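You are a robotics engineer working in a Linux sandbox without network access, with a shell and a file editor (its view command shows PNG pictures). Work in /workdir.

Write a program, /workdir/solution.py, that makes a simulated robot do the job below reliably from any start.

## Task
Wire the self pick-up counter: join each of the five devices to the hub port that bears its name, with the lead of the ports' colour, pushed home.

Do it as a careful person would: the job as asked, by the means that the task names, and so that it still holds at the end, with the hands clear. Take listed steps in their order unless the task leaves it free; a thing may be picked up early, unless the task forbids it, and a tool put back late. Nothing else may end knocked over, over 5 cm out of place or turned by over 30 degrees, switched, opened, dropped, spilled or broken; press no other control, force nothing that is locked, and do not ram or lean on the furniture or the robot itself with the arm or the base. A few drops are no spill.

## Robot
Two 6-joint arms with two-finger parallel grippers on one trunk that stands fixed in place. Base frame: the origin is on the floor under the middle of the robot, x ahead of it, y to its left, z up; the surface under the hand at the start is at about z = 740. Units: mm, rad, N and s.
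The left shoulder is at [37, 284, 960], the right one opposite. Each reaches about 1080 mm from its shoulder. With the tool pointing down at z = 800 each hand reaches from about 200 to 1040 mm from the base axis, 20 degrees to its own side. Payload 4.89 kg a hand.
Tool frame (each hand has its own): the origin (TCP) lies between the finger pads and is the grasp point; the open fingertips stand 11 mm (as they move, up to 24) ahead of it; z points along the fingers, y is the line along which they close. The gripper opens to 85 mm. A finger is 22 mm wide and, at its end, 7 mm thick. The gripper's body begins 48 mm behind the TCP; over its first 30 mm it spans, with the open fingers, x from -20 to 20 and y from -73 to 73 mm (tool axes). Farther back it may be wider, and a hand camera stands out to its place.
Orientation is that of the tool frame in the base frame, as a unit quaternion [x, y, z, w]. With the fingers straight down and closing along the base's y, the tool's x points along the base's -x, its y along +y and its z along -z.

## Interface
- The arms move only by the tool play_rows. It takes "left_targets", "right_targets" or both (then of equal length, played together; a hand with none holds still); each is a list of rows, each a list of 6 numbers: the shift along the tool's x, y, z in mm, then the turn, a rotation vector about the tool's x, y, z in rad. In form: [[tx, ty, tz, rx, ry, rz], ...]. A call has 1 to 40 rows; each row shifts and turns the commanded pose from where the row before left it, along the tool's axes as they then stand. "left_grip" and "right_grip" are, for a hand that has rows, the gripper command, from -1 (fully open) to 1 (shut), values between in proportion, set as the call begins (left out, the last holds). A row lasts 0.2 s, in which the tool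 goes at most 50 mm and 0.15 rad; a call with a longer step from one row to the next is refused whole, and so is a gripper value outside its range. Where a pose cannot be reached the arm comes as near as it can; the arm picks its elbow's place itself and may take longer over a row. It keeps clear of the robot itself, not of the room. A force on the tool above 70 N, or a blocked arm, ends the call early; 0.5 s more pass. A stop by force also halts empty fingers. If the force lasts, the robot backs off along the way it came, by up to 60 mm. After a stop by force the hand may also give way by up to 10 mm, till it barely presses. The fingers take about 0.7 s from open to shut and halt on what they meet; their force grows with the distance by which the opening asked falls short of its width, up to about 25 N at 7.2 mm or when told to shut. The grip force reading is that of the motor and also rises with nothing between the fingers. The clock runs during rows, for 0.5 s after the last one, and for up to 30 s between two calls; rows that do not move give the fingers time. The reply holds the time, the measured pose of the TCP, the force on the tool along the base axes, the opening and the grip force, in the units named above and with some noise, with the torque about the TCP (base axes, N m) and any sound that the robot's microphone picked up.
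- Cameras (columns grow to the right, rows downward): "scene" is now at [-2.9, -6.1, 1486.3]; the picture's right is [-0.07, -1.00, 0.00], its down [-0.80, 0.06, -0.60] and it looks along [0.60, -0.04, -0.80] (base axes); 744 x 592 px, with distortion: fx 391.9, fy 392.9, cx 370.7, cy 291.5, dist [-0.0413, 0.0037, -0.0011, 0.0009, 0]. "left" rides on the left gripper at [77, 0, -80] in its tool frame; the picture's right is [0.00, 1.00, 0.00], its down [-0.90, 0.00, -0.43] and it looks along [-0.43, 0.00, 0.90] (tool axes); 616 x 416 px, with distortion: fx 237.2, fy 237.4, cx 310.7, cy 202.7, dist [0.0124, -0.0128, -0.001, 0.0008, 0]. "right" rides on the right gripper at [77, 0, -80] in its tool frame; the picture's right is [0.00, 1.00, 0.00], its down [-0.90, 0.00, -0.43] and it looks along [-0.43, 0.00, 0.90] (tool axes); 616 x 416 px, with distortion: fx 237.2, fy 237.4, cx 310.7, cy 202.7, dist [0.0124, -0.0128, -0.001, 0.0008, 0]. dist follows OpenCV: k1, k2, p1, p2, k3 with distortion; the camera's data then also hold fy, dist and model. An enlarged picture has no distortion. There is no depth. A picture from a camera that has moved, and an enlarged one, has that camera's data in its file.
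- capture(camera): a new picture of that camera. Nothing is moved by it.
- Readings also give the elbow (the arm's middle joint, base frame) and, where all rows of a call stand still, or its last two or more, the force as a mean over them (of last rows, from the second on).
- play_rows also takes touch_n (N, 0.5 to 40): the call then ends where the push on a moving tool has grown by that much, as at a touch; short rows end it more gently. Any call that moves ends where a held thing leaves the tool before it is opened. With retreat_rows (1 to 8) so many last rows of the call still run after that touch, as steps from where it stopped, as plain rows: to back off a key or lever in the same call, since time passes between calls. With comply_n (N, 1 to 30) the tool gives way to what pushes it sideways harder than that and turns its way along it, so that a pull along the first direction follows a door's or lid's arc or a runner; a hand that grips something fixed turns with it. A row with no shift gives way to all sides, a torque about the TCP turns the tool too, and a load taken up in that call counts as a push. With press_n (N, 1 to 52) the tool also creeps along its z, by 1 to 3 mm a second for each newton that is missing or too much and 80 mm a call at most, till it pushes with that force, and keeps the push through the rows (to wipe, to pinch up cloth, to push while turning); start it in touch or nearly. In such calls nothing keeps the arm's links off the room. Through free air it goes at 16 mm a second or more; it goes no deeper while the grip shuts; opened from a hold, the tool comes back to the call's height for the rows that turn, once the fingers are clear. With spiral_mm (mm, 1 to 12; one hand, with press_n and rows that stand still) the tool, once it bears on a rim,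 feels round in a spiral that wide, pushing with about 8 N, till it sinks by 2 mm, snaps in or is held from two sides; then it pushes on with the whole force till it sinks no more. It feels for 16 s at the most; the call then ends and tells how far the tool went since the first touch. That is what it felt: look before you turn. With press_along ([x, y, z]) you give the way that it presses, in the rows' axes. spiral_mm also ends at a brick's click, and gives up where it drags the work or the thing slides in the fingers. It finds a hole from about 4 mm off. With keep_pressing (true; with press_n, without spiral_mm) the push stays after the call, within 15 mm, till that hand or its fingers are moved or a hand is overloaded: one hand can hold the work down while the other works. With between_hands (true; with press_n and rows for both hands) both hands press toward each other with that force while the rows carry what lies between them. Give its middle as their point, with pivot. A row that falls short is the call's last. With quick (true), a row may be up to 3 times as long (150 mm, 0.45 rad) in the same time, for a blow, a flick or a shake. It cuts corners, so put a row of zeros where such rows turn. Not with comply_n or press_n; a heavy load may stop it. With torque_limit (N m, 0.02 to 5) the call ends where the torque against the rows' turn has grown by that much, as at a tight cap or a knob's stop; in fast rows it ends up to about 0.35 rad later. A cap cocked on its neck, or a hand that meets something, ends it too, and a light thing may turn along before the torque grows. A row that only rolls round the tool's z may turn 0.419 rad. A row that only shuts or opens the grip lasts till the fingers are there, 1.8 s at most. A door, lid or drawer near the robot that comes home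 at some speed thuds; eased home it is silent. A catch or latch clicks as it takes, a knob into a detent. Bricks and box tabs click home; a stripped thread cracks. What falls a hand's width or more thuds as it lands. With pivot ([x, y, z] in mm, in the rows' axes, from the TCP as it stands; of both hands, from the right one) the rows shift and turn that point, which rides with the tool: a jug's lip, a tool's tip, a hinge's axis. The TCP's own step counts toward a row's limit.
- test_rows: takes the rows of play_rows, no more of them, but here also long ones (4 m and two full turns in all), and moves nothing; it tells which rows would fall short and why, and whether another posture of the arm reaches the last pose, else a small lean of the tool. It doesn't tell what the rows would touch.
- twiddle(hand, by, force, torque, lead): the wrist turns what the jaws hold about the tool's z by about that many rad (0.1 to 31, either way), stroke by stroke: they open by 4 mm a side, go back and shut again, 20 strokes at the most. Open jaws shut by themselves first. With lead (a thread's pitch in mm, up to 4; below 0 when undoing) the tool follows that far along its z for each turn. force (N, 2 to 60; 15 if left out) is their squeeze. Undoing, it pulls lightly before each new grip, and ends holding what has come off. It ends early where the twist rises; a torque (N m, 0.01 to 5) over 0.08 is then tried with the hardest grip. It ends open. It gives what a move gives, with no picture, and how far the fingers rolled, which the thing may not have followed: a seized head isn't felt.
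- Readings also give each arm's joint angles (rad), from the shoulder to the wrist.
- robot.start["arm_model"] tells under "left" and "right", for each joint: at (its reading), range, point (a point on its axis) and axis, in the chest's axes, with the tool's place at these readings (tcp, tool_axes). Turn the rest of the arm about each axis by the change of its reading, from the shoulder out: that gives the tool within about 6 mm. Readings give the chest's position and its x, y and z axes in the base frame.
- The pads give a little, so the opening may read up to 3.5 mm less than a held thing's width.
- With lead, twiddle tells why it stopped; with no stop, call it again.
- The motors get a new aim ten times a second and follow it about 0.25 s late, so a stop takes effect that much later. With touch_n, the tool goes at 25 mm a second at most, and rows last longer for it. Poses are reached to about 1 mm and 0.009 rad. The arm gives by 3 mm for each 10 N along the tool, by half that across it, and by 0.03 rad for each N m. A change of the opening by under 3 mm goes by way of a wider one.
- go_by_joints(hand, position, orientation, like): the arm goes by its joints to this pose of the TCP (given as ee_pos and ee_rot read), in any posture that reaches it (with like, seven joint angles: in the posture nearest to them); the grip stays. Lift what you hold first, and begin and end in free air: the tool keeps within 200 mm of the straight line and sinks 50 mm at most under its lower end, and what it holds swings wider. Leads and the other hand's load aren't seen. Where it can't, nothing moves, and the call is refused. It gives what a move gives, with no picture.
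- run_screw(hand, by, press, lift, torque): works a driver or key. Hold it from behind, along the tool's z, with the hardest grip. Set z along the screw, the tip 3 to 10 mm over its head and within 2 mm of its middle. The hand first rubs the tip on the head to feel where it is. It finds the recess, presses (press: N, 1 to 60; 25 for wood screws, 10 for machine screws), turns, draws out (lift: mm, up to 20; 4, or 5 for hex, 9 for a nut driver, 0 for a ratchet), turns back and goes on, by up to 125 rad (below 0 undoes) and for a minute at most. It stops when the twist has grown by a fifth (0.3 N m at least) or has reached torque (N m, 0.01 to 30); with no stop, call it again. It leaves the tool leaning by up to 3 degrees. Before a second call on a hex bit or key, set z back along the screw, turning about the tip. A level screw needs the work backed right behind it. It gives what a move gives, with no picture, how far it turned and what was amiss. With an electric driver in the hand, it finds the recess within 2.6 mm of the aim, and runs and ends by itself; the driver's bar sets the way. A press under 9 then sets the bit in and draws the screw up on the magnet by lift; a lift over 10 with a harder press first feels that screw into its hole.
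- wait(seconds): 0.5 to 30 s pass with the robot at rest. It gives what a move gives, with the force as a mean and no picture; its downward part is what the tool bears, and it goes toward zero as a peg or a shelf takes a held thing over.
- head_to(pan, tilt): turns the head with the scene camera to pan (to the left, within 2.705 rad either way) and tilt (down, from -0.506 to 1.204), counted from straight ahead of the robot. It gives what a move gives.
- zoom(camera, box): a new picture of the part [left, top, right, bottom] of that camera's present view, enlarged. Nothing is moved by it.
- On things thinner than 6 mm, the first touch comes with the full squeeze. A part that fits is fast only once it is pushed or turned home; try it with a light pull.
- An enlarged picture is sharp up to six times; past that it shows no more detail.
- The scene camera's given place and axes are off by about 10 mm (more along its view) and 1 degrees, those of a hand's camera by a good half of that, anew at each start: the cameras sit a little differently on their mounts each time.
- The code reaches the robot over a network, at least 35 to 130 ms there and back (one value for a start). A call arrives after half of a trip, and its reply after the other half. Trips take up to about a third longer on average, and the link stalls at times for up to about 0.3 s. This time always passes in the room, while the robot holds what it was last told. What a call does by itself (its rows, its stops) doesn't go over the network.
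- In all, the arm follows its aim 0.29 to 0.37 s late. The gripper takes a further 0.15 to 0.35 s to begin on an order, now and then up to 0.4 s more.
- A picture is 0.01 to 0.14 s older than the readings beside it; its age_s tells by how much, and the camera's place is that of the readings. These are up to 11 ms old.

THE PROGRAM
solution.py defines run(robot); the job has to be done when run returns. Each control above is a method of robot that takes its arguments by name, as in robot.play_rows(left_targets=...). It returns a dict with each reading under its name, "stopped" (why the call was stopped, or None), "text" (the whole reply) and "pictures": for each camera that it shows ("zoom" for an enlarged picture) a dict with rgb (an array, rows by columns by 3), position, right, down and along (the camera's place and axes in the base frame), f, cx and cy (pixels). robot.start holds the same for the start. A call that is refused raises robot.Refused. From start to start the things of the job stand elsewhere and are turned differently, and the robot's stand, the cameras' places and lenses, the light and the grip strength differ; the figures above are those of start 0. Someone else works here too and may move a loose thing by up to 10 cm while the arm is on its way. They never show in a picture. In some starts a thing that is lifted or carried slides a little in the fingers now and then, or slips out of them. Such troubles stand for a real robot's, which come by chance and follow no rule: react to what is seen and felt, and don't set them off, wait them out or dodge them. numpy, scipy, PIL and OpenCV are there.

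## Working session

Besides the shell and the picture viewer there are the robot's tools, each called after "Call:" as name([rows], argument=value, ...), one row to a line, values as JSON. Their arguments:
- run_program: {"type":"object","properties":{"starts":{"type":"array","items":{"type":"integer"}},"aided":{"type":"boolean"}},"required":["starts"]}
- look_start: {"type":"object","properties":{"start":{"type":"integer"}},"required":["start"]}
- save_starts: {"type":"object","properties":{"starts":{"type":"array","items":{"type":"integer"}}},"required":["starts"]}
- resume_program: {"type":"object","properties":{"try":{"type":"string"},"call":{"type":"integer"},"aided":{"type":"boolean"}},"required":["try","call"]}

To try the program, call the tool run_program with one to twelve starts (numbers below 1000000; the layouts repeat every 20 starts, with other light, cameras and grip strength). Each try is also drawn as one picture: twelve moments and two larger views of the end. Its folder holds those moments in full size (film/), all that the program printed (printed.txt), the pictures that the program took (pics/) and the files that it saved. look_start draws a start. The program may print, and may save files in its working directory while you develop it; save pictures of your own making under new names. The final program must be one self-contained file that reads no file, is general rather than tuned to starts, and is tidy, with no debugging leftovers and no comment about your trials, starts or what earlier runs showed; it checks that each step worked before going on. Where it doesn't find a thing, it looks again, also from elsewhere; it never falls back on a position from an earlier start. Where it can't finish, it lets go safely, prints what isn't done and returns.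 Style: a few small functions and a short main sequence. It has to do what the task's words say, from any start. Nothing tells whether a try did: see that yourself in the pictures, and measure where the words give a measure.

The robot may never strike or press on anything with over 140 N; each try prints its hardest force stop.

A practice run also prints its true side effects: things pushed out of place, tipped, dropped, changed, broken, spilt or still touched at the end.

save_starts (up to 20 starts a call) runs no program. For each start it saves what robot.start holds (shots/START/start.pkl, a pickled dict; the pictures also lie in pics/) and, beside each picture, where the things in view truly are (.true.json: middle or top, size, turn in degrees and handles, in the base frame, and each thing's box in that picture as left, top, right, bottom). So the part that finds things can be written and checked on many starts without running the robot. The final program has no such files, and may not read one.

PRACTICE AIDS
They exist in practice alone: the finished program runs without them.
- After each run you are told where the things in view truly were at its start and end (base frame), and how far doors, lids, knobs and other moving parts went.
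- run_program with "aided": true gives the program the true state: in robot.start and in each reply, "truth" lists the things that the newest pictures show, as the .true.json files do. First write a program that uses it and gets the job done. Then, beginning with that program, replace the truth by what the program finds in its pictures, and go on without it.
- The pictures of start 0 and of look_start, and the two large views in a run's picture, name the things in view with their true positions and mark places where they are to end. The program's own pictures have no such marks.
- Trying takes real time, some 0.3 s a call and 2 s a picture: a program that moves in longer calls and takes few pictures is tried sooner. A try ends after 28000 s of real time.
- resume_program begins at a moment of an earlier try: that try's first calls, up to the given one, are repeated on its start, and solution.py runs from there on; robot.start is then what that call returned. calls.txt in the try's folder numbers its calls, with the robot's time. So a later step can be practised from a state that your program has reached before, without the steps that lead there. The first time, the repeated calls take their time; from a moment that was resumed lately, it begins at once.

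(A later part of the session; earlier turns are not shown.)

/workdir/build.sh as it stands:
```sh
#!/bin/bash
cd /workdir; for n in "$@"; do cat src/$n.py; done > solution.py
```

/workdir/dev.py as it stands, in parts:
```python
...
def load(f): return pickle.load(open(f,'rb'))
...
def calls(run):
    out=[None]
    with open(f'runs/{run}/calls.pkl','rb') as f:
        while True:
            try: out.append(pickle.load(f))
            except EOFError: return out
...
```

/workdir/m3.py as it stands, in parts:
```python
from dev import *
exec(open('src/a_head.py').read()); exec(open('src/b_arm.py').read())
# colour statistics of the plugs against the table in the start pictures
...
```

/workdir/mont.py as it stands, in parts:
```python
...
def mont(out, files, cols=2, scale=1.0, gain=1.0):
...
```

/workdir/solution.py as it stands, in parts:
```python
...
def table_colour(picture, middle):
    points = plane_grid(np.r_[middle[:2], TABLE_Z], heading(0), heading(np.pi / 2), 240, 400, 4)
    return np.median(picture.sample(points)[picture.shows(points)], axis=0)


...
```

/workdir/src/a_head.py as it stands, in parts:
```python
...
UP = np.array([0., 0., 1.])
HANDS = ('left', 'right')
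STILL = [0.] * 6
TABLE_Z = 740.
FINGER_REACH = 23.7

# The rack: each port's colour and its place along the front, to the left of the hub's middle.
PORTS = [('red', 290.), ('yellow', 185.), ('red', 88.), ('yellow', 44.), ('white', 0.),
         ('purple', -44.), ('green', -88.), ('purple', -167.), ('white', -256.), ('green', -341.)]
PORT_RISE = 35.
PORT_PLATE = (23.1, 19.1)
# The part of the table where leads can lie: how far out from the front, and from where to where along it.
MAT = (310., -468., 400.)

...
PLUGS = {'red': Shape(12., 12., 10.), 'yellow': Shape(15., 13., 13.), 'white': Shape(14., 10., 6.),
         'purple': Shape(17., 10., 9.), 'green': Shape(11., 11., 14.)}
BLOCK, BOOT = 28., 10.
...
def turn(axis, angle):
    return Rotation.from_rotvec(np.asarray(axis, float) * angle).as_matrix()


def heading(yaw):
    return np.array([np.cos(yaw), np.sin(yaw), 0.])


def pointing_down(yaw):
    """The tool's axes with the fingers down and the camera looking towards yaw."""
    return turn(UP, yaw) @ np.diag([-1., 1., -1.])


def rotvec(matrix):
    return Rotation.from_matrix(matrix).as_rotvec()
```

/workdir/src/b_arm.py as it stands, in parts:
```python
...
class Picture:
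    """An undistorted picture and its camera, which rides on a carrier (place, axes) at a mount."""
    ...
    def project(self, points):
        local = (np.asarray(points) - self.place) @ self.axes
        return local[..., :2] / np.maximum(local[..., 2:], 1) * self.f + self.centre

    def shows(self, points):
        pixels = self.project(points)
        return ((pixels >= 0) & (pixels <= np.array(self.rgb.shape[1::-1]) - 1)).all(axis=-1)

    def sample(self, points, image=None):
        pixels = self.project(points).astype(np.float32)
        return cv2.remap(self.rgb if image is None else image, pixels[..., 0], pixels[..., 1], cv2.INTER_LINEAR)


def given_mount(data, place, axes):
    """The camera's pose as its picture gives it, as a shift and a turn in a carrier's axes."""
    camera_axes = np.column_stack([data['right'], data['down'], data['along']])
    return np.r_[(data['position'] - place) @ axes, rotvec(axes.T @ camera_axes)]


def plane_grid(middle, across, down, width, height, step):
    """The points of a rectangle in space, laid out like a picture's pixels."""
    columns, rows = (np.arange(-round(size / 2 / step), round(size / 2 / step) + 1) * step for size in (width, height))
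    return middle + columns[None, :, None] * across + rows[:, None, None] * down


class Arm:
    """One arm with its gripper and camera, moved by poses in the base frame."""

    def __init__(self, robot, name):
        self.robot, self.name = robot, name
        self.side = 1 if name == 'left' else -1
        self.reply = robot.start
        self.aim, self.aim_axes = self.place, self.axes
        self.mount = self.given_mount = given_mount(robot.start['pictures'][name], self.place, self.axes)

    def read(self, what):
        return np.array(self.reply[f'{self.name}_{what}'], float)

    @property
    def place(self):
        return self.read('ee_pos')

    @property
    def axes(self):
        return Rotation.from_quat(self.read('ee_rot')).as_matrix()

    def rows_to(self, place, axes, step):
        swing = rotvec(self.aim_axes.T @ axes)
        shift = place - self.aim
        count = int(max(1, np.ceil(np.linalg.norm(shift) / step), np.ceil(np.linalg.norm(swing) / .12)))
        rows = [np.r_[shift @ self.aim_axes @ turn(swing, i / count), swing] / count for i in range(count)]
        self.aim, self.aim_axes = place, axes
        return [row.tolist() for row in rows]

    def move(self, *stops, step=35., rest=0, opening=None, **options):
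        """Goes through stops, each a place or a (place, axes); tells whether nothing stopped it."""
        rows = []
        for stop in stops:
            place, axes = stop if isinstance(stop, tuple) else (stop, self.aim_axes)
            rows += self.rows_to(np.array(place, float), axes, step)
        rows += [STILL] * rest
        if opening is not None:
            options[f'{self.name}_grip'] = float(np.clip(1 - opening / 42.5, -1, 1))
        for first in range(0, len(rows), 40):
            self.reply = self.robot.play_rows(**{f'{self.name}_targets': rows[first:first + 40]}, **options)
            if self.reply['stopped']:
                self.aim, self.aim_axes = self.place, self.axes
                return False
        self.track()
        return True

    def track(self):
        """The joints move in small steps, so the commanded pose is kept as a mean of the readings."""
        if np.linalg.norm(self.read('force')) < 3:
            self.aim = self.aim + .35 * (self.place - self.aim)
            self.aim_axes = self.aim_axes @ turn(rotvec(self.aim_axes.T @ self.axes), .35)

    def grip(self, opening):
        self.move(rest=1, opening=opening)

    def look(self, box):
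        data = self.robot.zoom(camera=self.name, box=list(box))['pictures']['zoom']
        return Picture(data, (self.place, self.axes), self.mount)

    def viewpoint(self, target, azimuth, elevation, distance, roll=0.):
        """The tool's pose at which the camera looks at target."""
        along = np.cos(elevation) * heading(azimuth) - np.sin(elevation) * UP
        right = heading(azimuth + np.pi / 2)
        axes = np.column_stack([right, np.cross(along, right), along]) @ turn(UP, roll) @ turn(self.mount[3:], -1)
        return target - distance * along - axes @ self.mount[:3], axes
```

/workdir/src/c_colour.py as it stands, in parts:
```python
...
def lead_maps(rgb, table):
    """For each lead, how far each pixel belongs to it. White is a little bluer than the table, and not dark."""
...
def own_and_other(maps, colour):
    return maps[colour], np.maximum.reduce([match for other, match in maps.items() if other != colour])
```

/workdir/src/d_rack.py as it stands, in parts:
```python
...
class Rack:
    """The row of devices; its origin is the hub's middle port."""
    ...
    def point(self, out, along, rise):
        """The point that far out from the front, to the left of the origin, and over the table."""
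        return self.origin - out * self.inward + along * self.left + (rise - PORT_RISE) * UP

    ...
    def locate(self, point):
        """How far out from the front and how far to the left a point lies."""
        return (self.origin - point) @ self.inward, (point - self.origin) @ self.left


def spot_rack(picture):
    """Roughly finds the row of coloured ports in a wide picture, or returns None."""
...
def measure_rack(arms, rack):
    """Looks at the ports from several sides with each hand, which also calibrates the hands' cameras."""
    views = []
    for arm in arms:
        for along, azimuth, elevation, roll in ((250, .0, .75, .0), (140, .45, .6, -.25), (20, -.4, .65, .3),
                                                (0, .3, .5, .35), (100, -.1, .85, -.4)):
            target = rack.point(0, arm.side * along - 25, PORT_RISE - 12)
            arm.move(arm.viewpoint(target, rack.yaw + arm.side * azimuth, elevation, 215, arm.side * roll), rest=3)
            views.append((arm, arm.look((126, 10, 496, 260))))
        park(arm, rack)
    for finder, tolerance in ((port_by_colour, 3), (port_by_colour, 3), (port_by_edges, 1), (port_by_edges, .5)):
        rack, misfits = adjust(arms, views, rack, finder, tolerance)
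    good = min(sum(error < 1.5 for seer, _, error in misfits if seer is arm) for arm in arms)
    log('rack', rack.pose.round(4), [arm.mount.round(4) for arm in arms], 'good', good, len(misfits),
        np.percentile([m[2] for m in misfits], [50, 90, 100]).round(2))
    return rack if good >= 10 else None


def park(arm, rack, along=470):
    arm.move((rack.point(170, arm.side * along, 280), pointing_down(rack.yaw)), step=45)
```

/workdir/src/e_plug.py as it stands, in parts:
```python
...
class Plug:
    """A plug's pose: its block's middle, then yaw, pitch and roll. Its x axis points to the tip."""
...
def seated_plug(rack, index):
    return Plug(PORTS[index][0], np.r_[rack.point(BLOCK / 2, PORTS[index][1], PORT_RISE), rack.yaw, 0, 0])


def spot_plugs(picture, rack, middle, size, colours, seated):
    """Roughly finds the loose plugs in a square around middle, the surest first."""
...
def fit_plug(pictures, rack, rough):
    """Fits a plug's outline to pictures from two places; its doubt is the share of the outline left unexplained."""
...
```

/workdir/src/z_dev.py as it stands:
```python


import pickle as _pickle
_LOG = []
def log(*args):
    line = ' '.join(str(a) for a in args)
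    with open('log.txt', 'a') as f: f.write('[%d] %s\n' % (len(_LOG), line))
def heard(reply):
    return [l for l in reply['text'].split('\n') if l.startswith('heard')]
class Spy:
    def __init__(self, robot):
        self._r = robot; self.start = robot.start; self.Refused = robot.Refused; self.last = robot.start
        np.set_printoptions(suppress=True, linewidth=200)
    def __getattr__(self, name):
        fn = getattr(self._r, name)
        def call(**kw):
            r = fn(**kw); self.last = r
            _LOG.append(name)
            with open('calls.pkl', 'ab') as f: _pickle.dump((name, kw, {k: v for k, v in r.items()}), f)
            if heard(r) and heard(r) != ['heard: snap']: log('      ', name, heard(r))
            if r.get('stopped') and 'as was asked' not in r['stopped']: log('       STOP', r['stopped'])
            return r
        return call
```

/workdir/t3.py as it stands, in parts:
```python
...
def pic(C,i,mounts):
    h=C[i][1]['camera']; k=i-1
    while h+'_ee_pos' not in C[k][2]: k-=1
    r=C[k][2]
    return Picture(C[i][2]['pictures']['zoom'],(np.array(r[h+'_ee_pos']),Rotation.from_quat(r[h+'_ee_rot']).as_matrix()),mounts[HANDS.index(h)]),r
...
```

```bash
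cd /workdir && python - <<'E'
s=open('src/b_arm.py').read()
a=s.index("class Arm:")
s=s[:a]+'''class Arm:
    """One arm with its gripper and camera, moved by poses (place, axes) in the base frame."""

    def __init__(self, robot, name):
        self.robot, self.name = robot, name
        self.side = 1 if name == 'left' else -1
        self.reply, self.lens = robot.start, robot.start['pictures'][name]
        self.aim, self.aim_axes = self.place, self.axes
        self.mount = self.given_mount = given_mount(self.lens, self.place, self.axes)

    def read(self, what):
        return np.array(self.reply[f'{self.name}_{what}'], float)

    def heard(self, sound):
        return sound in str(self.reply.get('heard', ''))

    @property
    def place(self):
        return self.read('ee_pos')

    @property
    def axes(self):
        return Rotation.from_quat(self.read('ee_rot')).as_matrix()

    def rows_through(self, stops, step, angle):
        """The rows from the commanded pose through stops, each a place or a pose, and the pose they end at."""
        rows, place, axes = [], self.aim, self.aim_axes
        for stop in stops:
            goal, goal_axes = stop if isinstance(stop, tuple) else (stop, axes)
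            shift, swing = (goal - place) @ axes, rotvec(axes.T @ goal_axes)
            count = int(max(1, np.ceil(np.linalg.norm(shift) / step), np.ceil(np.linalg.norm(swing) / angle)))
            rows += [(np.r_[shift @ turn(swing, i / count), swing] / count).tolist() for i in range(count)]
            place, axes = goal, goal_axes
        return rows, place, axes

    def reaches(self, *stops):
        rows = self.rows_through(stops, 200., .8)[0]
        return 'fall short' not in self.robot.test_rows(**{f'{self.name}_targets': rows})['text']

    def move(self, *stops, step=40., rest=0, opening=None, **options):
        """Goes through stops; tells whether nothing stopped it."""
        rows, self.aim, self.aim_axes = self.rows_through(stops, step, .12)
        rows += [STILL] * rest
        if opening is not None:
            options[f'{self.name}_grip'] = float(np.clip(1 - opening / 42.5, -1, 1))
        for first in range(0, len(rows), 40):
            self.reply = self.robot.play_rows(**{f'{self.name}_targets': rows[first:first + 40]}, **options)
            if self.reply['stopped'] or 'press_n' in options:
                self.aim, self.aim_axes = self.place, self.axes
                return not self.reply['stopped']
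        self.track()
        return True

    def track(self):
        """The joints move in small steps, so the commanded pose is kept as a mean of the readings in free air."""
        if np.linalg.norm(self.read('force')) < 3 and 'out of reach' not in self.reply['text']:
            gain = .35 if np.linalg.norm(self.place - self.aim) < 3 else 1
            self.aim = self.aim + gain * (self.place - self.aim)
            self.aim_axes = self.aim_axes @ turn(rotvec(self.aim_axes.T @ self.axes), gain)

    def grip(self, opening):
        self.move(rest=1, opening=opening)

    def look(self, box):
        data = self.robot.zoom(camera=self.name, box=list(box))['pictures']['zoom']
        return Picture(data, (self.place, self.axes), self.mount)

    def look_at(self, point):
        """A picture enlarged three times around a point."""
        size = np.array(self.lens['rgb'].shape[1::-1])
        corner = Picture(self.lens, (self.place, self.axes), self.mount).project(point) - size / 6
        corner = np.clip(corner, 0, size - size // 3).astype(int)
        return self.look(np.r_[corner, corner + size // 3].tolist())

    def viewpoint(self, target, azimuth, elevation, distance, roll=0.):
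        """The tool's pose at which the camera looks at target."""
        along = np.cos(elevation) * heading(azimuth) - np.sin(elevation) * UP
        right = heading(azimuth + np.pi / 2)
        axes = np.column_stack([right, np.cross(along, right), along]) @ turn(UP, roll) @ turn(self.mount[3:], -1)
        return target - distance * along - axes @ self.mount[:3], axes


'''
open('src/b_arm.py','w').write(s)
s=open('src/d_rack.py').read()
a=s.index("def park(")
s=s[:a]+'''def park(arm):
    arm.move((np.array([420., arm.side * 640, 1060]), pointing_down(0)), opening=85)


def find_rack(robot, arms):
    """Finds the rack with the head's camera, looking again from other angles if need be, and measures it."""
    for arm in arms:
        park(arm)
    for angles in (None, (0., .85), (.25, 1.), (-.25, 1.)):
        if angles:
            robot.head_to(pan=angles[0], tilt=angles[1])
        data = robot.zoom(camera='scene', box=[110, 90, 634, 507])['pictures']['zoom']
        base = np.zeros(3), np.eye(3)
        rack = spot_rack(Picture(data, base, given_mount(data, *base)))
        rack = rack and measure_rack(arms, rack)
        if rack:
            return rack
    return None


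'''
s=s.replace("        park(arm, rack)\n","        park(arm)\n")
open('src/d_rack.py','w').write(s)
E
cat > src/f_hand.py <<'E'
# ---------------------------------------------------------------- planning a grasp

def gripper_outline(opening):
    """Points on the gripper in the tool frame, from its half sizes at heights over the fingertips."""
    finger = opening / 2
    heights = [0, 6, 7, 38, 45, 60, 95, 130]
    widths = [finger + 7, finger + 7, finger + 14, finger + 14, 40 + finger / 2, 52, 67, 67]
    depths = [11, 11, 11, 11, 14, 20, 20, 20]
    return np.array([[x * np.interp(t, heights, depths), y * np.interp(t, heights, widths), FINGER_REACH - t]
                     for t in np.r_[heights, np.arange(3, 130, 4)] for x in (-1, 0, 1) for y in np.linspace(-1, 1, 9)])


def is_clear(rack, seated, place, axes, opening):
    """Whether the gripper can come down to a pose without touching the devices, their plugs or the things beside."""
    points = place + gripper_outline(opening) @ axes.T
    (out, along), rise = rack.locate(points), points[:, 2] - rack.table_z
    hits = (out < 2) & (along > RACK_SPAN[0]) & (along < RACK_SPAN[1]) & (rise < RACK_HEIGHT)
    hits |= (along < MAT[1]) & (rise < RACK_HEIGHT)
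    for index in seated:
        hits |= (out < BLOCK + BOOT + 3) & (np.abs(along - PORTS[index][1]) < 11) & (rise < PORT_RISE + 9)
    return not hits.any()


def pose_on_table(rack, point, axes, opening, least=.8):
    """The pose with the fingertips at point, drawn back along the fingers as far as the table demands."""
    place = point - FINGER_REACH * axes[:, 2]
    lowest = (place + gripper_outline(opening) @ axes.T)[:, 2].min()
    return place - max(0, rack.table_z + least - lowest) / -axes[2, 2] * axes[:, 2], axes


def plan_grasp(rack, seated, plug):
    """A pose from behind which the camera looks along the plug: upright, or leaning a little off an obstacle."""
    opening = plug.shape.width + 10
    for lean, back in product((0, .19, -.19), (3, 7)):
        axes = pointing_down(plug.yaw) @ turn([0, 1, 0], plug.pose[4]) @ turn([1, 0, 0], lean)
        pose = pose_on_table(rack, plug.place + axes @ [back, 0, plug.shape.height / 2 - 2], axes, opening)
        if is_clear(rack, seated, *pose, opening):
            return pose
    return None


def plan_rake(rack, seated, plug, tries):
    """A pose with the shut fingertips between the rack and the plug's boot, leaning away from the rack."""
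    yaw = rack.yaw + np.copysign(np.pi / 2, np.sin(plug.yaw - rack.yaw))
    axes = turn(rack.left, -.6) @ pointing_down(yaw)
    for back in np.roll([30, 45, 15, 0], -tries):
        out, along = rack.locate(plug.place - back * heading(plug.yaw))
        for gap in (26, 20, 14):
            pose = pose_on_table(rack, rack.point(max(out - gap, 10), along, 0), axes, 0, 1.5)
            if is_clear(rack, seated, *pose, 0):
                return pose
    return None


def plan_landing(rack, seated, plug, grasp, picture, tries):
    """How far along the plug the fingers have to come down to miss the cables that lie across it."""
    place, axes = grasp
    width, height, _ = plug.shape
    middle = plug.place + height / 2 * UP + ((place - plug.place) @ plug.axes[:, 0]) * plug.axes[:, 0]
    points = plane_grid(middle, heading(plug.yaw), heading(plug.yaw + np.pi / 2), 120, width + 24, 1.)
    other = own_and_other(lead_maps(picture.sample(points), table_colour(picture, plug.place, 120)), plug.colour)[1]
    on_top = np.convolve(other[15:-15].mean(axis=0) > .35, np.ones(27), 'same')
    around = np.convolve(other.mean(axis=0), np.ones(27), 'same')
    if on_top[60] < 2:
        return 0.
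    shifts = [shift for shift in range(-44, 45, 2)
              if is_clear(rack, seated, place + shift * heading(plug.yaw), axes, width + 10)]
    return min(shifts, key=lambda shift: on_top[60 + shift] + around[60 + shift] + abs(shift) / 20
               + (2 if (shift > 0) != tries % 2 else 0))


# ---------------------------------------------------------------- handling a plug

def inspect(arm, rack, seated, rough):
    """Looks at a plug from above and from its side; returns its pose and the picture from above, or None."""
    axes = pointing_down(rack.yaw)
    over = np.r_[rough.place[:2], rack.table_z + 150] + 77 * rack.inward
    beside = 100 * heading(rough.yaw + np.pi / 2)
    pictures = []
    for place in (over + np.copysign(1, beside @ (rack.point(150, 0, 0) - rough.place)) * beside, over):
        arm.move((place, axes), rest=2, opening=85)
        pictures.append(arm.look_at(rough.place))
    found = spot_plugs(pictures[1], rack, rough.place, 130, [rough.colour], seated)
    plug = found and fit_plug(pictures, rack, found[0])
    log_fit(arm, rack, rough, found, plug)
    return (plug, pictures[1]) if plug and plug.doubt < .2 else (None, None)


def rise(arm, rack, opening=None):
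    """Goes straight up until the fingers are clear of the devices."""
    arm.move(np.r_[arm.aim[:2], max(arm.aim[2], rack.table_z + 125)], step=20, opening=opening)


def rake(arm, rack, pose):
    """Draws a plug that lies too near to the rack out into the open."""
    place, axes = pose
    arm.move((place + 110 * UP - 20 * rack.inward, axes), place + 25 * UP, opening=0)
    arm.move(place, step=5, touch_n=5)
    log('  rake', (arm.place - place).round(1), arm.read('force'))
    arm.move(arm.aim - 12 * rack.inward, place - 24 * rack.inward, place - 75 * rack.inward, step=5, touch_n=15)
    log('  raked', (arm.place - place).round(1), arm.read('force'))
    rise(arm, rack)


def pick(arm, rack, plug, grasp, landing, tries):
    """Shuts the fingers on a plug, first pushing a cable off it if need be; tells whether they hold just the plug."""
    place, axes = grasp
    width, height, _ = plug.shape
    along = heading(plug.yaw)
    start = place + landing * along + (2.5 if landing or tries % 2 else 0) * UP
    arm.move((start + 95 * UP, axes), start + 25 * UP, opening=width + 10)
    arm.move(start, step=5, touch_n=10)
    log('  down', landing, (arm.place - start).round(1), arm.read('force'))
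    if arm.place[2] > start[2] + 4:
        return False
    if landing:
        arm.move(start - (landing + 5 * np.sign(landing)) * along, place + 2.5 * UP, place, step=4, touch_n=12)
        log('  ploughed', (arm.place - place).round(1), arm.read('force'))
    arm.grip(0)
    log('  grip', arm.read('opening'), (arm.place - place).round(1), arm.read('force'))
    return height - 2 < arm.read('opening') < (width + 2 if width > height else 1.45 * width)


def lies_on_side(arm, plug):
    width, height, _ = plug.shape
    return width > height and arm.read('opening') < (width + height) / 2


def put_down(arm, rack, plug, place, roll=0.):
    """Lays the held plug on the table, headed as it lay; with a roll it tips over as it is let go."""
    axes = pointing_down(plug.yaw) @ turn([1, 0, 0], roll)
    place, axes = pose_on_table(rack, np.r_[place[:2], rack.table_z + 5], axes, plug.shape.width + 10, 3)
    if arm.move(arm.aim + 40 * UP, (place + 70 * UP, axes), place + 15 * UP, step=25):
        arm.move(place, step=5, touch_n=4)
    arm.grip(plug.shape.width + 10)


def plug_in(arm, rack, plug, index, height):
    """Carries the held plug in an arc to a port and pushes it home; tells whether it snapped in."""
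    hold = (plug.place - arm.place) @ arm.axes * [1, 0, 1]
    axes = pointing_down(rack.yaw)
    home = seated_plug(rack, index).place - axes @ hold
    before = home - (plug.shape.tip + 5) * rack.inward
    over = before - 12 * rack.inward + 60 * UP
    apex = (arm.aim + over) / 2
    apex[2] = rack.table_z + height + FINGER_REACH
    apex -= max(0, 85 - rack.locate(apex)[0]) * rack.inward
    if not (arm.move(arm.aim + 50 * UP, step=15) and arm.move((apex, axes), over, step=25)
            and arm.move(over - 60 * UP, step=12)):
        return False
    arm.move(before, step=4, rest=1)
    log_held(arm, rack, index, home)
    arm.move(home + 10 * rack.inward, step=1.2, touch_n=20)
    log('  push', (arm.place - home).round(1), arm.read('force'), heard(arm.reply))
    if not arm.heard('snap') and arm.read('opening') > 5:
        arm.move(arm.aim - 2 * rack.inward, step=2)
        arm.move(rest=3, press_n=20, press_along=[-1, 0, 0], spiral_mm=6)
        log('  spiral', (arm.place - home).round(1), arm.read('force'), heard(arm.reply), arm.reply['text'].split('\n')[-2:])
    if arm.heard('snap'):
        return True
    arm.move(over - 60 * UP, step=4)
    return False


E
cat > src/g_main.py <<'E'
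# ---------------------------------------------------------------- the job

def shows_plugged(picture, rack, index):
    colour, along = PORTS[index]
    width, height, _ = PLUGS[colour]
    points = plane_grid(rack.point(18, along, PORT_RISE + height / 2), rack.left, rack.inward, width - 6, 12, 1.)
    if not picture.shows(points).all():
        return False
    maps = lead_maps(picture.sample(points), table_colour(picture, rack.point(130, along, 0)))
    log('      seated', index, maps[colour].mean().round(2)) if maps[colour].mean() < .85 else None
    return maps[colour].mean() > .5


def survey(arms, rack, seated, shift):
    """Looks over the table with both hands; returns the ports that still hold their plugs, and the loose plugs."""
    views = []
    for arm in sorted(arms, key=lambda arm: arm.side * arm.place[1]):
        along = arm.side * 205 - 20 + shift
        arm.move((rack.point(145, along, 310), pointing_down(rack.yaw)), rest=1, opening=85)
        views.append((arm.look((118, 0, 503, 260)), rack.point(150, along, 0)))
    seated = {index for index in seated if any(shows_plugged(picture, rack, index) for picture, _ in views)}
    colours = {colour for index, (colour, _) in enumerate(PORTS) if index not in seated}
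    plugs = []
    for plug in sorted((plug for picture, middle in views
                        for plug in spot_plugs(picture, rack, middle, 600, colours, seated)), key=lambda p: p.doubt):
        if all(other.colour != plug.colour or np.linalg.norm(other.place - plug.place) > 22 for other in plugs):
            plugs.append(plug)
    return seated, plugs


def free_ports(rack, seated, plug, plugs):
    """The free ports of a plug's colour, the one on its own end of the lead first, and the slack that going there makes."""
    ports = [index for index, (colour, _) in enumerate(PORTS) if colour == plug.colour and index not in seated]
    mate = next((other for other in plugs if other.colour == plug.colour and other is not plug), None)
    if len(ports) == 1 or mate is None:
        return sorted(ports, key=lambda index: np.linalg.norm(rack.port(index) - plug.place)), 0.
    ports = ports if (plug.place - mate.place) @ rack.left > 0 else ports[::-1]
    return ports, max(0, np.linalg.norm(plug.place - mate.place) - np.linalg.norm(rack.port(ports[0]) - mate.place))


def choose_plug(rack, seated, plugs, tries):
    """Plugs near the rack go first, as the wiring would hide them; covered, doubtful and stubborn ones wait."""
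    def cost(plug):
        ports, slack = free_ports(rack, seated, plug, plugs)
        return (rack.locate(plug.place)[0] - 60 * (len(ports) == 1) + .4 * slack + 400 * plug.cover
                + 1000 * max(0, plug.doubt - .3) + 120 * tries(plug))
    return min((plug for plug in plugs if tries(plug) < MOST_TRIES), key=cost, default=None)


def choose_arm(arms, rack, pose, ports, plug):
    """An arm that reaches a pose on the table and, if any can, one of the ports too. The other arm is parked."""
    high = pose[0] + 95 * UP, pose[1]
    arms = arms if plug.place[1] + rack.port(ports[0])[1] > 0 else arms[::-1]
    for index, (arm, other) in product(ports + [None], (arms, arms[::-1])):
        port = [] if index is None else [(rack.point(17, PORTS[index][1], rise), pointing_down(rack.yaw))
                                         for rise in (150, 55)]
        park(other)
        if arm.reaches(high, pose, high, *port):
            return arm, index
    return None, None


def wire(arms, rack, seated, rough, plugs, tries):
    """Tries to put one loose plug into its port; returns the port if it snapped in."""
    ports, slack = free_ports(rack, seated, rough, plugs)
    pose = plan_grasp(rack, seated, rough) or plan_rake(rack, seated, rough, tries)
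    arm, index = choose_arm(arms, rack, pose, ports, rough) if pose else (None, None)
    log('PLUG', rough.colour, np.round(rack.locate(rough.place)), 'tries', tries, 'slack', round(slack), arm and arm.name, index)
    if arm is None:
        return None
    plug, picture = inspect(arm, rack, seated, rough)
    if plug and plan_grasp(rack, seated, plug) is None:
        pose = plan_rake(rack, seated, plug, tries)
        if pose:
            rake(arm, rack, pose)
            plug, picture = inspect(arm, rack, seated, Plug(plug.colour, plug.pose - np.r_[35 * rack.inward, 0, 0, 0]))
    grasp = plug and plan_grasp(rack, seated, plug)
    if not grasp:
        return None
    home = False
    if pick(arm, rack, plug, grasp, plan_landing(rack, seated, plug, grasp, picture, tries), tries):
        out, along = rack.locate(plug.place)
        if lies_on_side(arm, plug):
            put_down(arm, rack, plug, rack.point(max(out, 130), along, 0), 1.05 * (-1) ** tries)
        elif index is None:
            put_down(arm, rack, plug, rack.point(130, .7 * along, 0))
        else:
            home = plug_in(arm, rack, plug, index, np.clip(50 + .6 * slack, 100, 200))
            if not home and arm.read('opening') > 5:
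                put_down(arm, rack, plug, rack.point(max(out, 100), along, 0))
    arm.grip(max(arm.read('opening'), plug.shape.width) + 8)
    rise(arm, rack)
    return index if home else None


def run(robot):
    robot = Spy(robot)
    arms = [Arm(robot, name) for name in HANDS]
    rack = find_rack(robot, arms)
    if rack is None:
        print('Not done: the ports were not found, and no lead is plugged in.')
        return
    keep_calibration(rack, arms)
    seated, attempts, misses = set(), [], 0

    def tries(plug):
        return sum(other.colour == plug.colour and np.linalg.norm(other.place - plug.place) < 70 for other in attempts)

    while len(attempts) < MOST_ATTEMPTS and misses < 3:
        seated, plugs = survey(arms, rack, seated, (0, 45, -45)[misses])
        log_survey(rack, seated, plugs)
        if len(seated) == len(PORTS):
            break
        plug = choose_plug(rack, seated, plugs, tries)
        misses = 0 if plug else misses + 1
        if plug:
            seated |= {wire(arms, rack, seated, plug, plugs, tries(plug))} - {None}
            attempts.append(plug)
    for arm in arms:
        park(arm)
    missing = [f'{colour} (port {index + 1} from the left)' for index, (colour, _) in enumerate(PORTS) if index not in seated]
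    print('Not plugged in: ' + ', '.join(missing) if missing else 'All five leads are plugged in.')
    print('attempts', len(attempts))
E
python - <<'E'
s=open('/workdir/src/a_head.py').read()
s=s.replace("PORT_PLATE = (23.1, 19.1)\n","PORT_PLATE = (23.1, 19.1)\nRACK_SPAN, RACK_HEIGHT = (-378., 328.), 80.\n")
s=s.replace("FINGER_REACH = 23.7\n","FINGER_REACH = 23.7\nMOST_TRIES, MOST_ATTEMPTS = 6, 45\n")
open('/workdir/src/a_head.py','w').write(s)
E
cat >> src/z_dev.py <<'E'
def _truth(reply):
    out = []
    for t in reply.get('truth', []):
        if t['name'].endswith(' plug'):
            c = t['name'].split()[0]; yaw = np.radians(t['yaw'] + 90)
            out.append((c, np.array(t['centre']) + heading(yaw) * (10 - PLUGS[c].tip) / 2, yaw, t))
    return out
def log_fit(arm, rack, rough, found, plug):
    if not plug: return log('  fit: nothing seen')
    text = '  fit %s z%.1f ypr %s doubt %.2f/%.3f' % (np.round(rack.locate(plug.place), 1), plug.place[2] - rack.table_z, np.degrees(plug.pose[3:]).round(), found[0].doubt, plug.doubt)
    T = [t for t in _truth(arm.robot.last) if t[0] == plug.colour and np.linalg.norm(t[1] - plug.place) < 30]
    if T: text += ' | err %s yaw %d tilt %d %s' % (((plug.place - T[0][1]) @ turn(UP, plug.yaw)).round(1), np.degrees((plug.yaw - T[0][2] + np.pi) % (2 * np.pi) - np.pi), T[0][3]['tilt'], T[0][3]['foot_top_z'])
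    log(text)
def log_held(arm, rack, index, home):
    log('  before', (arm.place - home).round(1), arm.read('opening'))
def log_survey(rack, seated, plugs):
    log('SURVEY', sorted(seated), ' '.join('%s(%d,%d,%d d%.2f%s)' % (p.colour[0], *rack.locate(p.place), np.degrees(p.yaw), p.doubt, ' c%.2f' % p.cover if p.cover > .03 else '') for p in plugs))
def keep_calibration(rack, arms):
    _pickle.dump((rack.pose, [a.mount for a in arms]), open('calib.pkl', 'wb'))
E
cat > b.sh <<'E'
#!/bin/bash
/workdir/build.sh a_head b_arm c_colour d_rack e_plug f_hand g_main z_dev; cd /workdir; python -c "import solution"
E
chmod +x b.sh; ./b.sh; python - <<'E'
import sys; sys.path.insert(0,'/workdir')
from solution import *
np.set_printoptions(suppress=True,precision=1)
rack=Rack([500,0,775,0])
for c in ('red','purple'):
  for yaw in (90,-90,45,0):
    r=[]
    for out in range(20,75,5):
        p=Plug(c,np.r_[rack.point(out,100,PLUGS[c].height/2),np.radians(yaw),0,0]); g=plan_grasp(rack,[],p); k=plan_rake(rack,[],p,0)
        r.append('%d:%s'%(out,('G%d/%.1f'%(np.degrees(np.arccos(-g[1][2,2])),(g[0]+g[1][:,2]*23.7)[2]-740)) if g else ('R%.0f'%rack.locate(k[0]+k[1][:,2]*23.7)[0] if k else '-')))
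    print(c,yaw,*r)
print(k[1])
E
```

```text
red 90 20:R14 25:R14 30:R14 35:R14 40:R18 45:G10/4.2 50:G10/4.2 55:G10/4.2 60:G10/4.2 65:G0/2.0 70:G0/2.0
red -90 20:R14 25:R14 30:R14 35:R14 40:R18 45:G10/4.2 50:G10/4.2 55:G10/4.2 60:G10/4.2 65:G0/2.0 70:G0/2.0
red 45 20:R19 25:R24 30:R29 35:R34 40:R39 45:G10/4.2 50:G10/4.2 55:G0/2.0 60:G0/2.0 65:G0/2.0 70:G0/2.0
red 0 20:G0/2.0 25:G0/2.0 30:G0/2.0 35:G0/2.0 40:G0/2.0 45:G0/2.0 50:G0/2.0 55:G0/2.0 60:G0/2.0 65:G0/2.0 70:G0/2.0
purple 90 20:R14 25:R14 30:R14 35:R14 40:R18 45:G10/4.7 50:G10/4.7 55:G10/4.7 60:G10/4.7 65:G0/2.0 70:G0/2.0
purple -90 20:R14 25:R14 30:R14 35:R14 40:R18 45:G10/4.7 50:G10/4.7 55:G10/4.7 60:G10/4.7 65:G0/2.0 70:G0/2.0
purple 45 20:R19 25:R24 30:R29 35:R34 40:G10/4.7 45:G10/4.7 50:G10/4.7 55:G0/2.0 60:G0/2.0 65:G0/2.0 70:G0/2.0
purple 0 20:G0/2.0 25:G0/2.0 30:G0/2.0 35:G0/2.0 40:G0/2.0 45:G0/2.0 50:G0/2.0 55:G0/2.0 60:G0/2.0 65:G0/2.0 70:G0/2.0
[[-0.  -0.8  0.6]
 [-1.   0.  -0. ]
 [-0.  -0.6 -0.8]]
```

```bash
cd /workdir && sed -i 's/max(out - gap, 10)/max(out - gap, 7)/' src/f_hand.py && ./b.sh
```

```text
(no output)
```

Call:
run_program(starts=[6], aided=true)

```text
start 6: the program ran to its end; ended at 579 s after 289 calls; force stops 0; side effects: none; picture: runs/009_start6/film.png
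truly, at the start (base frame, mm): red lead middle [599.0, 47.0, 743.0]; red plug middle [576.0, 296.0, 746.0], turned 3.0 degrees; red plug middle [592.0, -203.0, 746.0], turned 172.0 degrees; purple lead middle [633.0, -129.0, 742.0]; purple plug middle [638.0, 103.0, 745.0], turned -1.0 degrees; purple plug middle [629.0, -360.0, 745.0], turned 179.0 degrees; yellow lead middle [559.0, -35.0, 743.0]; yellow plug middle [514.0, 203.0, 746.0], turned 17.0 degrees; yellow plug middle [581.0, -277.0, 746.0], turned -178.0 degrees; green lead middle [445.0, -99.0, 742.0]; green plug middle [475.0, 163.0, 745.0], turned -7.0 degrees; green plug middle [415.0, -361.0, 745.0], turned 173.0 degrees; white lead middle [433.0, 10.0, 742.0]; white plug middle [449.0, 270.0, 745.0], turned -3.0 degrees; white plug middle [419.0, -250.0, 745.0], turned 177.0 degrees; battery middle [561.0, -517.0, 767.0], turned -90.0 degrees
truly, at the end (base frame, mm): red lead middle [561.0, 121.0, 754.0]; red plug middle [662.0, 265.0, 775.0], turned -90.0 degrees; red plug middle [662.0, 63.0, 775.0], turned -90.0 degrees; purple lead middle [563.0, -85.0, 756.0]; purple plug middle [662.0, -69.0, 775.0], turned -90.0 degrees; purple plug middle [661.0, -192.0, 774.0], turned -90.0 degrees; yellow lead middle [536.0, 91.0, 756.0]; yellow plug middle [663.0, 160.0, 775.0], turned -90.0 degrees; yellow plug middle [664.0, 19.0, 775.0], turned -90.0 degrees; green lead middle [536.0, -242.0, 756.0]; green plug middle [664.0, -113.0, 775.0], turned -90.0 degrees; green plug middle [664.0, -366.0, 775.0], turned -90.0 degrees; white lead middle [539.0, -155.0, 755.0]; white plug middle [660.0, -25.0, 775.0], turned -90.0 degrees; white plug middle [660.0, -281.0, 775.0], turned -90.0 degrees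; tag barrel middle [471.0, -621.0, 772.0], turned -90.0 degrees
All five leads are plugged in.
attempts 13
```

```bash
cd /workdir && cat runs/009_start6/log.txt | cut -c1-260
```

```text
[25] rack [675.8768 -24.8224 774.7814   0.0011] [array([ 78.0083,  -1.4652, -82.8417,  -0.3471,  -0.3693,   1.5418]), array([ 77.1004,  -2.6945, -88.6535,  -0.3499,  -0.3511,   1.5415])] good 20 40 [0.21 0.58 0.94]
[29] SURVEY [] p(48,-336,-90 d0.01) p(39,129,90 d0.01) y(96,-250,-90 d0.03) r(100,321,90 d0.05) y(161,227,110 d0.07) w(227,296,90 d0.07) r(85,-178,-100 d0.07) w(258,-227,-90 d0.08) g(262,-335,-100 d0.10) g(200,186,80 d0.11)
[31] PLUG purple [ 39. 129.] tries 0 slack 168 left 5
[35]   fit [ 37.3 128.1] z4.3 ypr [88.  1. -2.] doubt 0.02/0.025 | err [-0.2 -0.5 -0.9] yaw 0 tilt 90 [740.0, 750.0]
[37]   rake [-0.6 -0.5  0.2] [-0.3 -0.4 -0.9]
[38]   raked [-74.4  -1.    0.1] [-0.7  0.4  1. ]
[43]   fit [106.9 128. ] z4.4 ypr [99.  1.  5.] doubt 0.00/0.036 | err [-0.4  0.2 -0.8] yaw 0 tilt 90 [740.0, 750.0]
[45]   down 0.0 [0.5 1.3 1.5] [-0.4 -0.4  5. ]
[46]   grip 16.5 [0.7 0.9 1.6] [-3.6  1.1  7.8]
[50]   before [-14.5   0.1   0.2] 16.9
[51]   push [ 0.8 -0.2 -0.8] [-1.3 -0.1 -0.7] ['heard: snap']
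[57] SURVEY [5] p(48,-309,-70 d0.02) r(83,-178,-90 d0.03) y(97,-250,-90 d0.04) w(258,-227,-90 d0.05) y(161,227,110 d0.06) r(98,322,80 d0.07) g(262,-334,-100 d0.09) w(226,296,90 d0.10) g(200,185,80 d0.14)
[59] PLUG purple [  48. -309.] tries 0 slack 0 right 7
[63]   fit [  47.2 -309.6] z19.1 ypr [-73.   4. -60.] doubt 0.05/0.014 | err [-0.  -0.1 13.9] yaw 0 tilt 90 [740.0, 750.0]
[65]   down 0.0 [0.6 1.1 0.3] [ 0.1  0.2 -0.3]
[66]   grip 0.1 [0.6 1.2 0.3] [-0.2 -0.3 -0.1]
[72] SURVEY [5] r(83,-178,-90 d0.03) p(48,-309,-70 d0.04) y(96,-250,-90 d0.04) y(161,227,110 d0.06) r(98,322,80 d0.08) w(256,-226,-90 d0.09) g(261,-334,-100 d0.11) w(226,296,90 d0.12) g(200,185,80 d0.13)
[74] PLUG purple [  48. -309.] tries 1 slack 0 right 7
[78]   fit [  46.8 -309.2] z12.5 ypr [-73.   4. -56.] doubt 0.04/0.014 | err [-0.3  0.4  7.3] yaw 0 tilt 90 [740.0, 750.0]
[80]   down 0.0 [-0.4 -0.4  0.4] [0.2 0.9 0.1]
[81]   grip 0.0 [-0.5 -0.4  2.9] [-0.2 -0.1  0.4]
[87] SURVEY [5] p(45,-309,-70 d0.01) y(96,-250,-90 d0.03) r(83,-178,-90 d0.04) y(161,227,110 d0.07) r(98,322,80 d0.08) w(226,296,90 d0.09) w(256,-226,-90 d0.09) g(261,-334,-100 d0.10) g(199,186,80 d0.12)
[89] PLUG red [ 99. 323.] tries 0 slack 25 left 0
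[93]   fit [ 99.7 322. ] z3.3 ypr [85.  4. 89.] doubt 0.09/0.024 | err [ 0.1  0.2 -2.9] yaw 0 tilt 90 [740.0, 752.0]
[95]   down 0.0 [0.1 1.4 1.3] [ 0.9  0.4 -0.7]
[96]   grip 12.0 [0.1 1.4 1.3] [-0.2 -0.4 -0.2]
[100]   before [-14.8   0.   -0.4] 12.0
[101]   push [ 0.8  0.3 -3.2] [-1.  -0.3  0.1] ['heard: snap']
[107] SURVEY [0, 5] p(43,-309,-70 d0.02) y(96,-250,-90 d0.03) r(86,-123,-80 d0.04) w(256,-226,-90 d0.06) g(261,-334,-100 d0.08) y(161,227,100 d0.09) w(226,296,90 d0.09) g(199,186,80 d0.12)
[109] PLUG red [  87. -123.] tries 0 slack 0 right 2
[113]   fit [  87.1 -122.7] z5.8 ypr [-80.   2.   3.] doubt 0.01/0.072 | err [-0.4 -0.  -0.4] yaw 0 tilt 90 [740.0, 752.0]
[115]   down 0.0 [ 1.5 -0.2  2.5] [ 0.6 -0.2  4.9]
[116]   grip 12.1 [ 0.6 -0.1  2.7] [-1.6  0.7  6.2]
[120]   before [-15.2  -0.2   0.4] 12.1
[121]   push [ 0.1  0.3 -0.2] [-2.8 -0.6 -1. ] ['heard: snap']
[127] SURVEY [0, 2, 5] y(163,225,90 d0.01) y(97,-250,-90 d0.03) p(64,-243,-59 d0.05) w(226,296,90 d0.09) w(256,-226,-90 d0.09) g(261,-334,-100 d0.09) g(199,186,80 d0.13)
[129] PLUG yellow [163. 226.] tries 0 slack 33 left 1
[133]   fit [164.2 225.9] z11.7 ypr [92.  3. 82.] doubt 0.02/0.022 | err [ 0.4 -0.4  5.5] yaw 0 tilt 90 [740.0, 753.0]
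[135]   down 0.0 [-0.  -1.5  0.5] [-0.3  0.   0.2]
[136]   grip 14.7 [-0.1 -1.6  0.7] [-0.4  0.7  1.1]
[140]   before [-17.2  -0.1   1.2] 15.4
[141]   push [-9.6  0.   2.7] [-0.8 -1.4  3.6] []
[143]        STOP stopped in row 3 (left hand): it sank and bears again, or is held from two sides; the commanded pose is now the measured one
[143]   spiral [3.1 0.  5. ] [-2.  -0.3 -0.5] ['heard: snap'] ['heard: snap', 'stopped in row 3 (left hand): it sank and bears again, or is held from two sides; the commanded pose is now the measured one']
[149] SURVEY [0, 1, 2, 5] y(104,-214,-70 d0.02) p(77,-202,-50 d0.04) w(258,-227,-90 d0.08) w(227,296,90 d0.09) g(262,-335,-100 d0.10) g(200,186,80 d0.11)
[151] PLUG purple [  78. -203.] tries 0 slack 0 right 7
[155]   fit [  76.9 -202.2] z5.8 ypr [-54.   4.   0.] doubt 0.05/0.014 | err [-0.3  0.1 -0.4] yaw 0 tilt 88 [740.0, 752.0]
[157]   down 0.0 [0.2 1.7 8.6] [0.3 0.9 0.5]
[163] SURVEY [0, 1, 2, 5] p(76,-202,-50 d0.03) y(104,-216,-70 d0.03) w(256,-226,-90 d0.05) w(227,296,90 d0.08) g(261,-334,-100 d0.08) g(200,186,80 d0.12)
[165] PLUG yellow [ 105. -216.] tries 0 slack 0 right 3
[169]   fit [ 105.7 -215.3] z12.8 ypr [-71.   4.  98.] doubt 0.02/0.020 | err [-0.4 -0.   6.6] yaw 0 tilt 90 [740.0, 753.0]
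[171]   down 0.0 [0.6 1.4 0.9] [-0.3 -1.3  2.1]
[172]   grip 14.7 [0.5 1.3 0.5] [-0.1 -0.3  0.9]
[176]   before [-17.3  -0.3   0.3] 15.2
[177]   push [-13.    0.5  -0.9] [-2.7 -0.8  0.3] []
[179]        STOP stopped in row 3 (right hand): it sank and bears again, or is held from two sides; the commanded pose is now the measured one
[179]   spiral [2.1 0.1 6.8] [-3.4 -0.8  3.3] ['heard: snap'] ['heard: snap', 'stopped in row 3 (right hand): it sank and bears again, or is held from two sides; the commanded pose is now the measured one']
[185] SURVEY [0, 1, 2, 3, 5] w(227,294,90 d0.06) p(88,-187,-40 d0.06) g(200,186,80 d0.07) w(258,-227,-90 d0.08) g(262,-335,-100 d0.11)
[187] PLUG purple [  88. -188.] tries 1 slack 0 right 7
[191]   fit [  88.4 -188.2] z7.1 ypr [-46.   4.  -2.] doubt 0.06/0.016 | err [-0.6 -0.3  1.9] yaw -1 tilt 90 [740.0, 750.0]
[193]   down 0.0 [-0.5  0.2 -0.4] [ 0.  -0.4  0.9]
[194]   grip 17.4 [-0.5  0.1  2. ] [-0.2 -0.8  0.5]
[198]   before [-12.9  -1.1   0.7] 16.5
[199]   push [-0.2  0.1  1.2] [-2.7 -0.2  2.1] ['heard: snap']
[205] SURVEY [0, 1, 2, 3, 5, 7] w(227,296,90 d0.06) g(200,186,80 d0.08) w(258,-227,-90 d0.10) g(262,-334,-100 d0.12)
[207] PLUG white [ 258. -228.] tries 0 slack 0 right 8
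[211]   fit [ 257.3 -226.5] z5.6 ypr [-93.   1.  -1.] doubt 0.10/0.027 | err [-0.4 -0.1  0.3] yaw 0 tilt 90 [740.0, 750.0]
[213]   down 0.0 [ 0.6 -0.4  1.3] [-0.2  0.3  4.8]
[214]   grip 13.9 [ 1.4 -0.4  1.9] [ 1.9 -1.2  4.3]
[218]   before [-10.7  -0.7   0. ] 13.9
[219]   push [0.2 0.4 0.2] [-0.3  0.4  0.4] ['heard: snap']
[225] SURVEY [0, 1, 2, 3, 5, 7, 8] g(261,-335,-90 d0.07) g(200,186,80 d0.08) w(243,159,90 d0.10)
[227] PLUG white [243. 160.] tries 0 slack 0 left 4
[231]   fit [242.9 158.4] z3.8 ypr [95.  1.  1.] doubt 0.14/0.024 | err [-0.7  0.1 -1.4] yaw 0 tilt 90 [740.0, 750.0]
[233]   down 0.0 [-0.5 -0.5 -0.3] [-0.2  0.   1.2]
[234]   grip 14.1 [-0.5 -0.5  0. ] [-0.5  0.8  2.7]
[238]   before [-11.4  -0.5  -1. ] 14.1
[239]   push [ 0.4 -0.3 -1. ] [-0.9  0.7 -1.3] ['heard: snap']
[245] SURVEY [0, 1, 2, 3, 4, 5, 7, 8] g(200,186,80 d0.06) g(261,-334,-90 d0.07)
[247] PLUG green [ 261. -334.] tries 0 slack 0 right 9
[251]   fit [ 262.1 -334. ] z5.9 ypr [-93.   6.  90.] doubt 0.10/0.022 | err [-0.9 -0.   0.7] yaw 0 tilt 90 [740.0, 751.0]
[253]   down 0.0 [-0.2 -0.4  0.6] [0.  0.2 0.9]
[254]   grip 11.3 [-0.2 -0.4  0.6] [-0.6 -0.3  0.8]
[258]   before [-19.2  -0.7  -0.5] 10.7
[259]   push [-0.7  0.1 -1.1] [-0.9 -0.4 -1.1] ['heard: snap']
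[265] SURVEY [0, 1, 2, 3, 4, 5, 7, 8, 9] g(222,102,100 d0.15)
[267] PLUG green [222. 103.] tries 0 slack 0 right 6
[271]   fit [222.  101.7] z2.1 ypr [99.  3.  1.] doubt 0.07/0.007 | err [-0.3  0.6 -3.1] yaw 0 tilt 90 [740.0, 751.0]
[273]   down 0.0 [ 0.2 -0.1  2.4] [-0.6 -1.1  7.4]
[274]   grip 11.3 [0.7 0.6 2.6] [ 3.7 -0.4  6.6]
[278]   before [-19.3  -0.6  -0.4] 11.3
[279]   push [-11.9  -0.4  -1.5] [-3.   0.1  0.1] []
[281]        STOP stopped in row 3 (right hand): it sank and bears again, or is held from two sides; the commanded pose is now the measured one
[281]   spiral [ 3.   0.3 -3. ] [-2.2 -0.3  1.2] ['heard: snap'] ['heard: snap', 'stopped in row 3 (right hand): it sank and bears again, or is held from two sides; the commanded pose is now the measured one']
[287] SURVEY [0, 1, 2, 3, 4, 5, 6, 7, 8, 9] 
```

View /workdir/runs/009_start6/film.png

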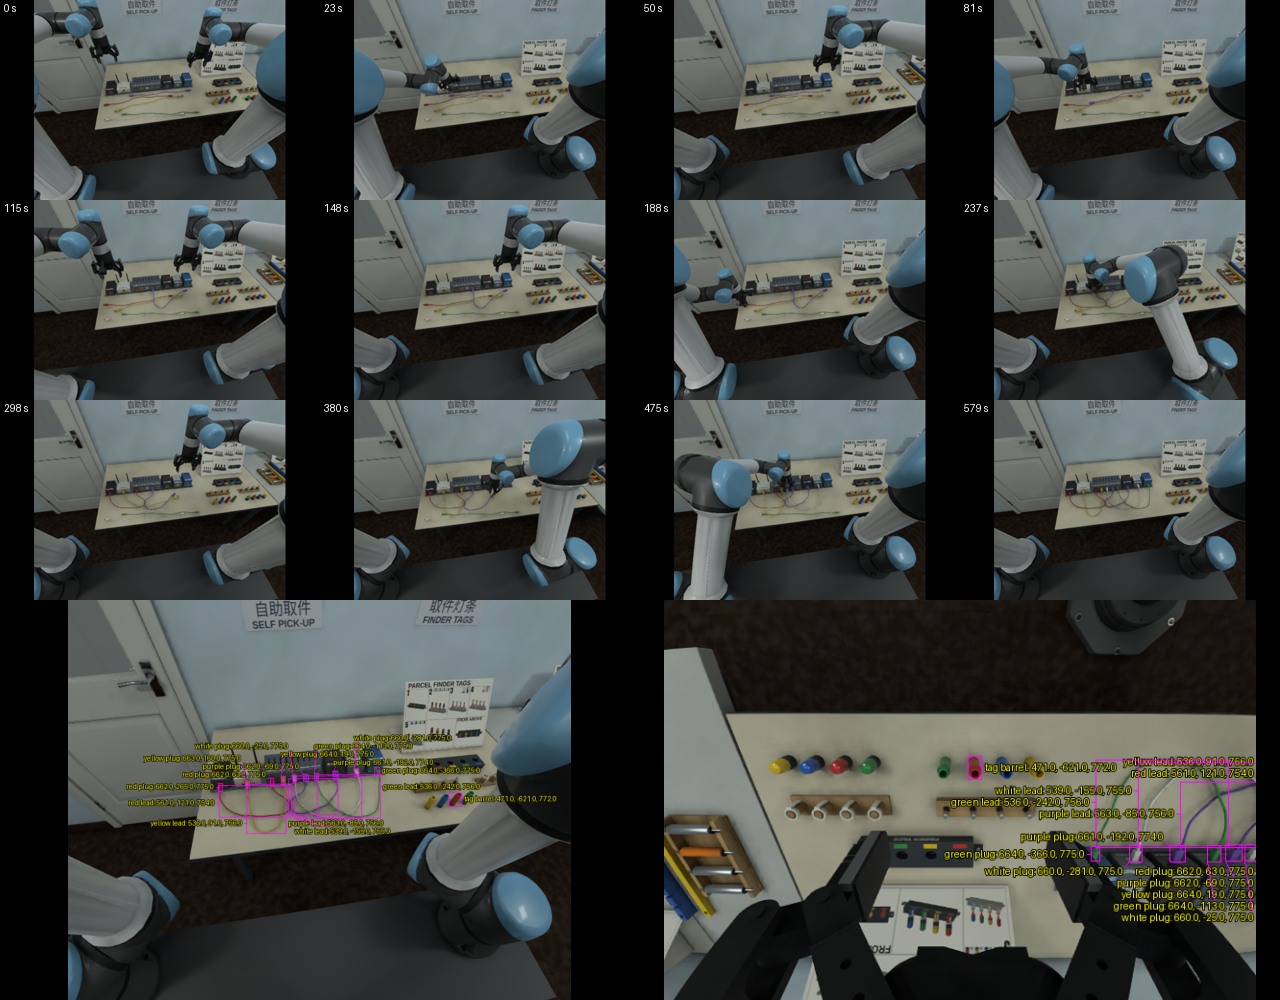

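```bash
cd /workdir && cat > t9.py <<'E'
from t7 import *
import sys
def pairs(run):
    C=calls(run); pose,mounts=load(f'runs/{run}/calib.pkl'); rack=Rack(pose)
    Z=[i for i in range(26,len(C)) if C[i][0]=='zoom' and C[i][1]['box'][2]-C[i][1]['box'][0]==205]
    for i,j in zip(Z[::2],Z[1::2]):
        yield rack,j,[pic(C,k,mounts)[0] for k in (i,j)],C[j][2],C[j][1]['box']
if __name__=='__main__':
    ims=[]
    for rack,j,P,r,box in pairs('009_start6'):
        if j in (35,63,133,271):
            print(j,box,[p.place.round() for p in P])
            ims+=[p.rgb[...,::-1].astype(np.uint8) for p in P]
    mont('tmp/a.png',ims,4,.6)
E
python t9.py
```

```text
35 [213, 17, 418, 155] [array([537., 104., 973.]), array([637., 103., 971.])]
63 [211, 22, 416, 160] [array([ 721., -303.,  979.]), array([ 626., -337.,  979.])]
133 [212, 17, 417, 155] [array([610., 200., 971.]), array([512., 200., 973.])]
271 [211, 19, 416, 157] [array([552.,  93., 981.]), array([454.,  75., 977.])]
```

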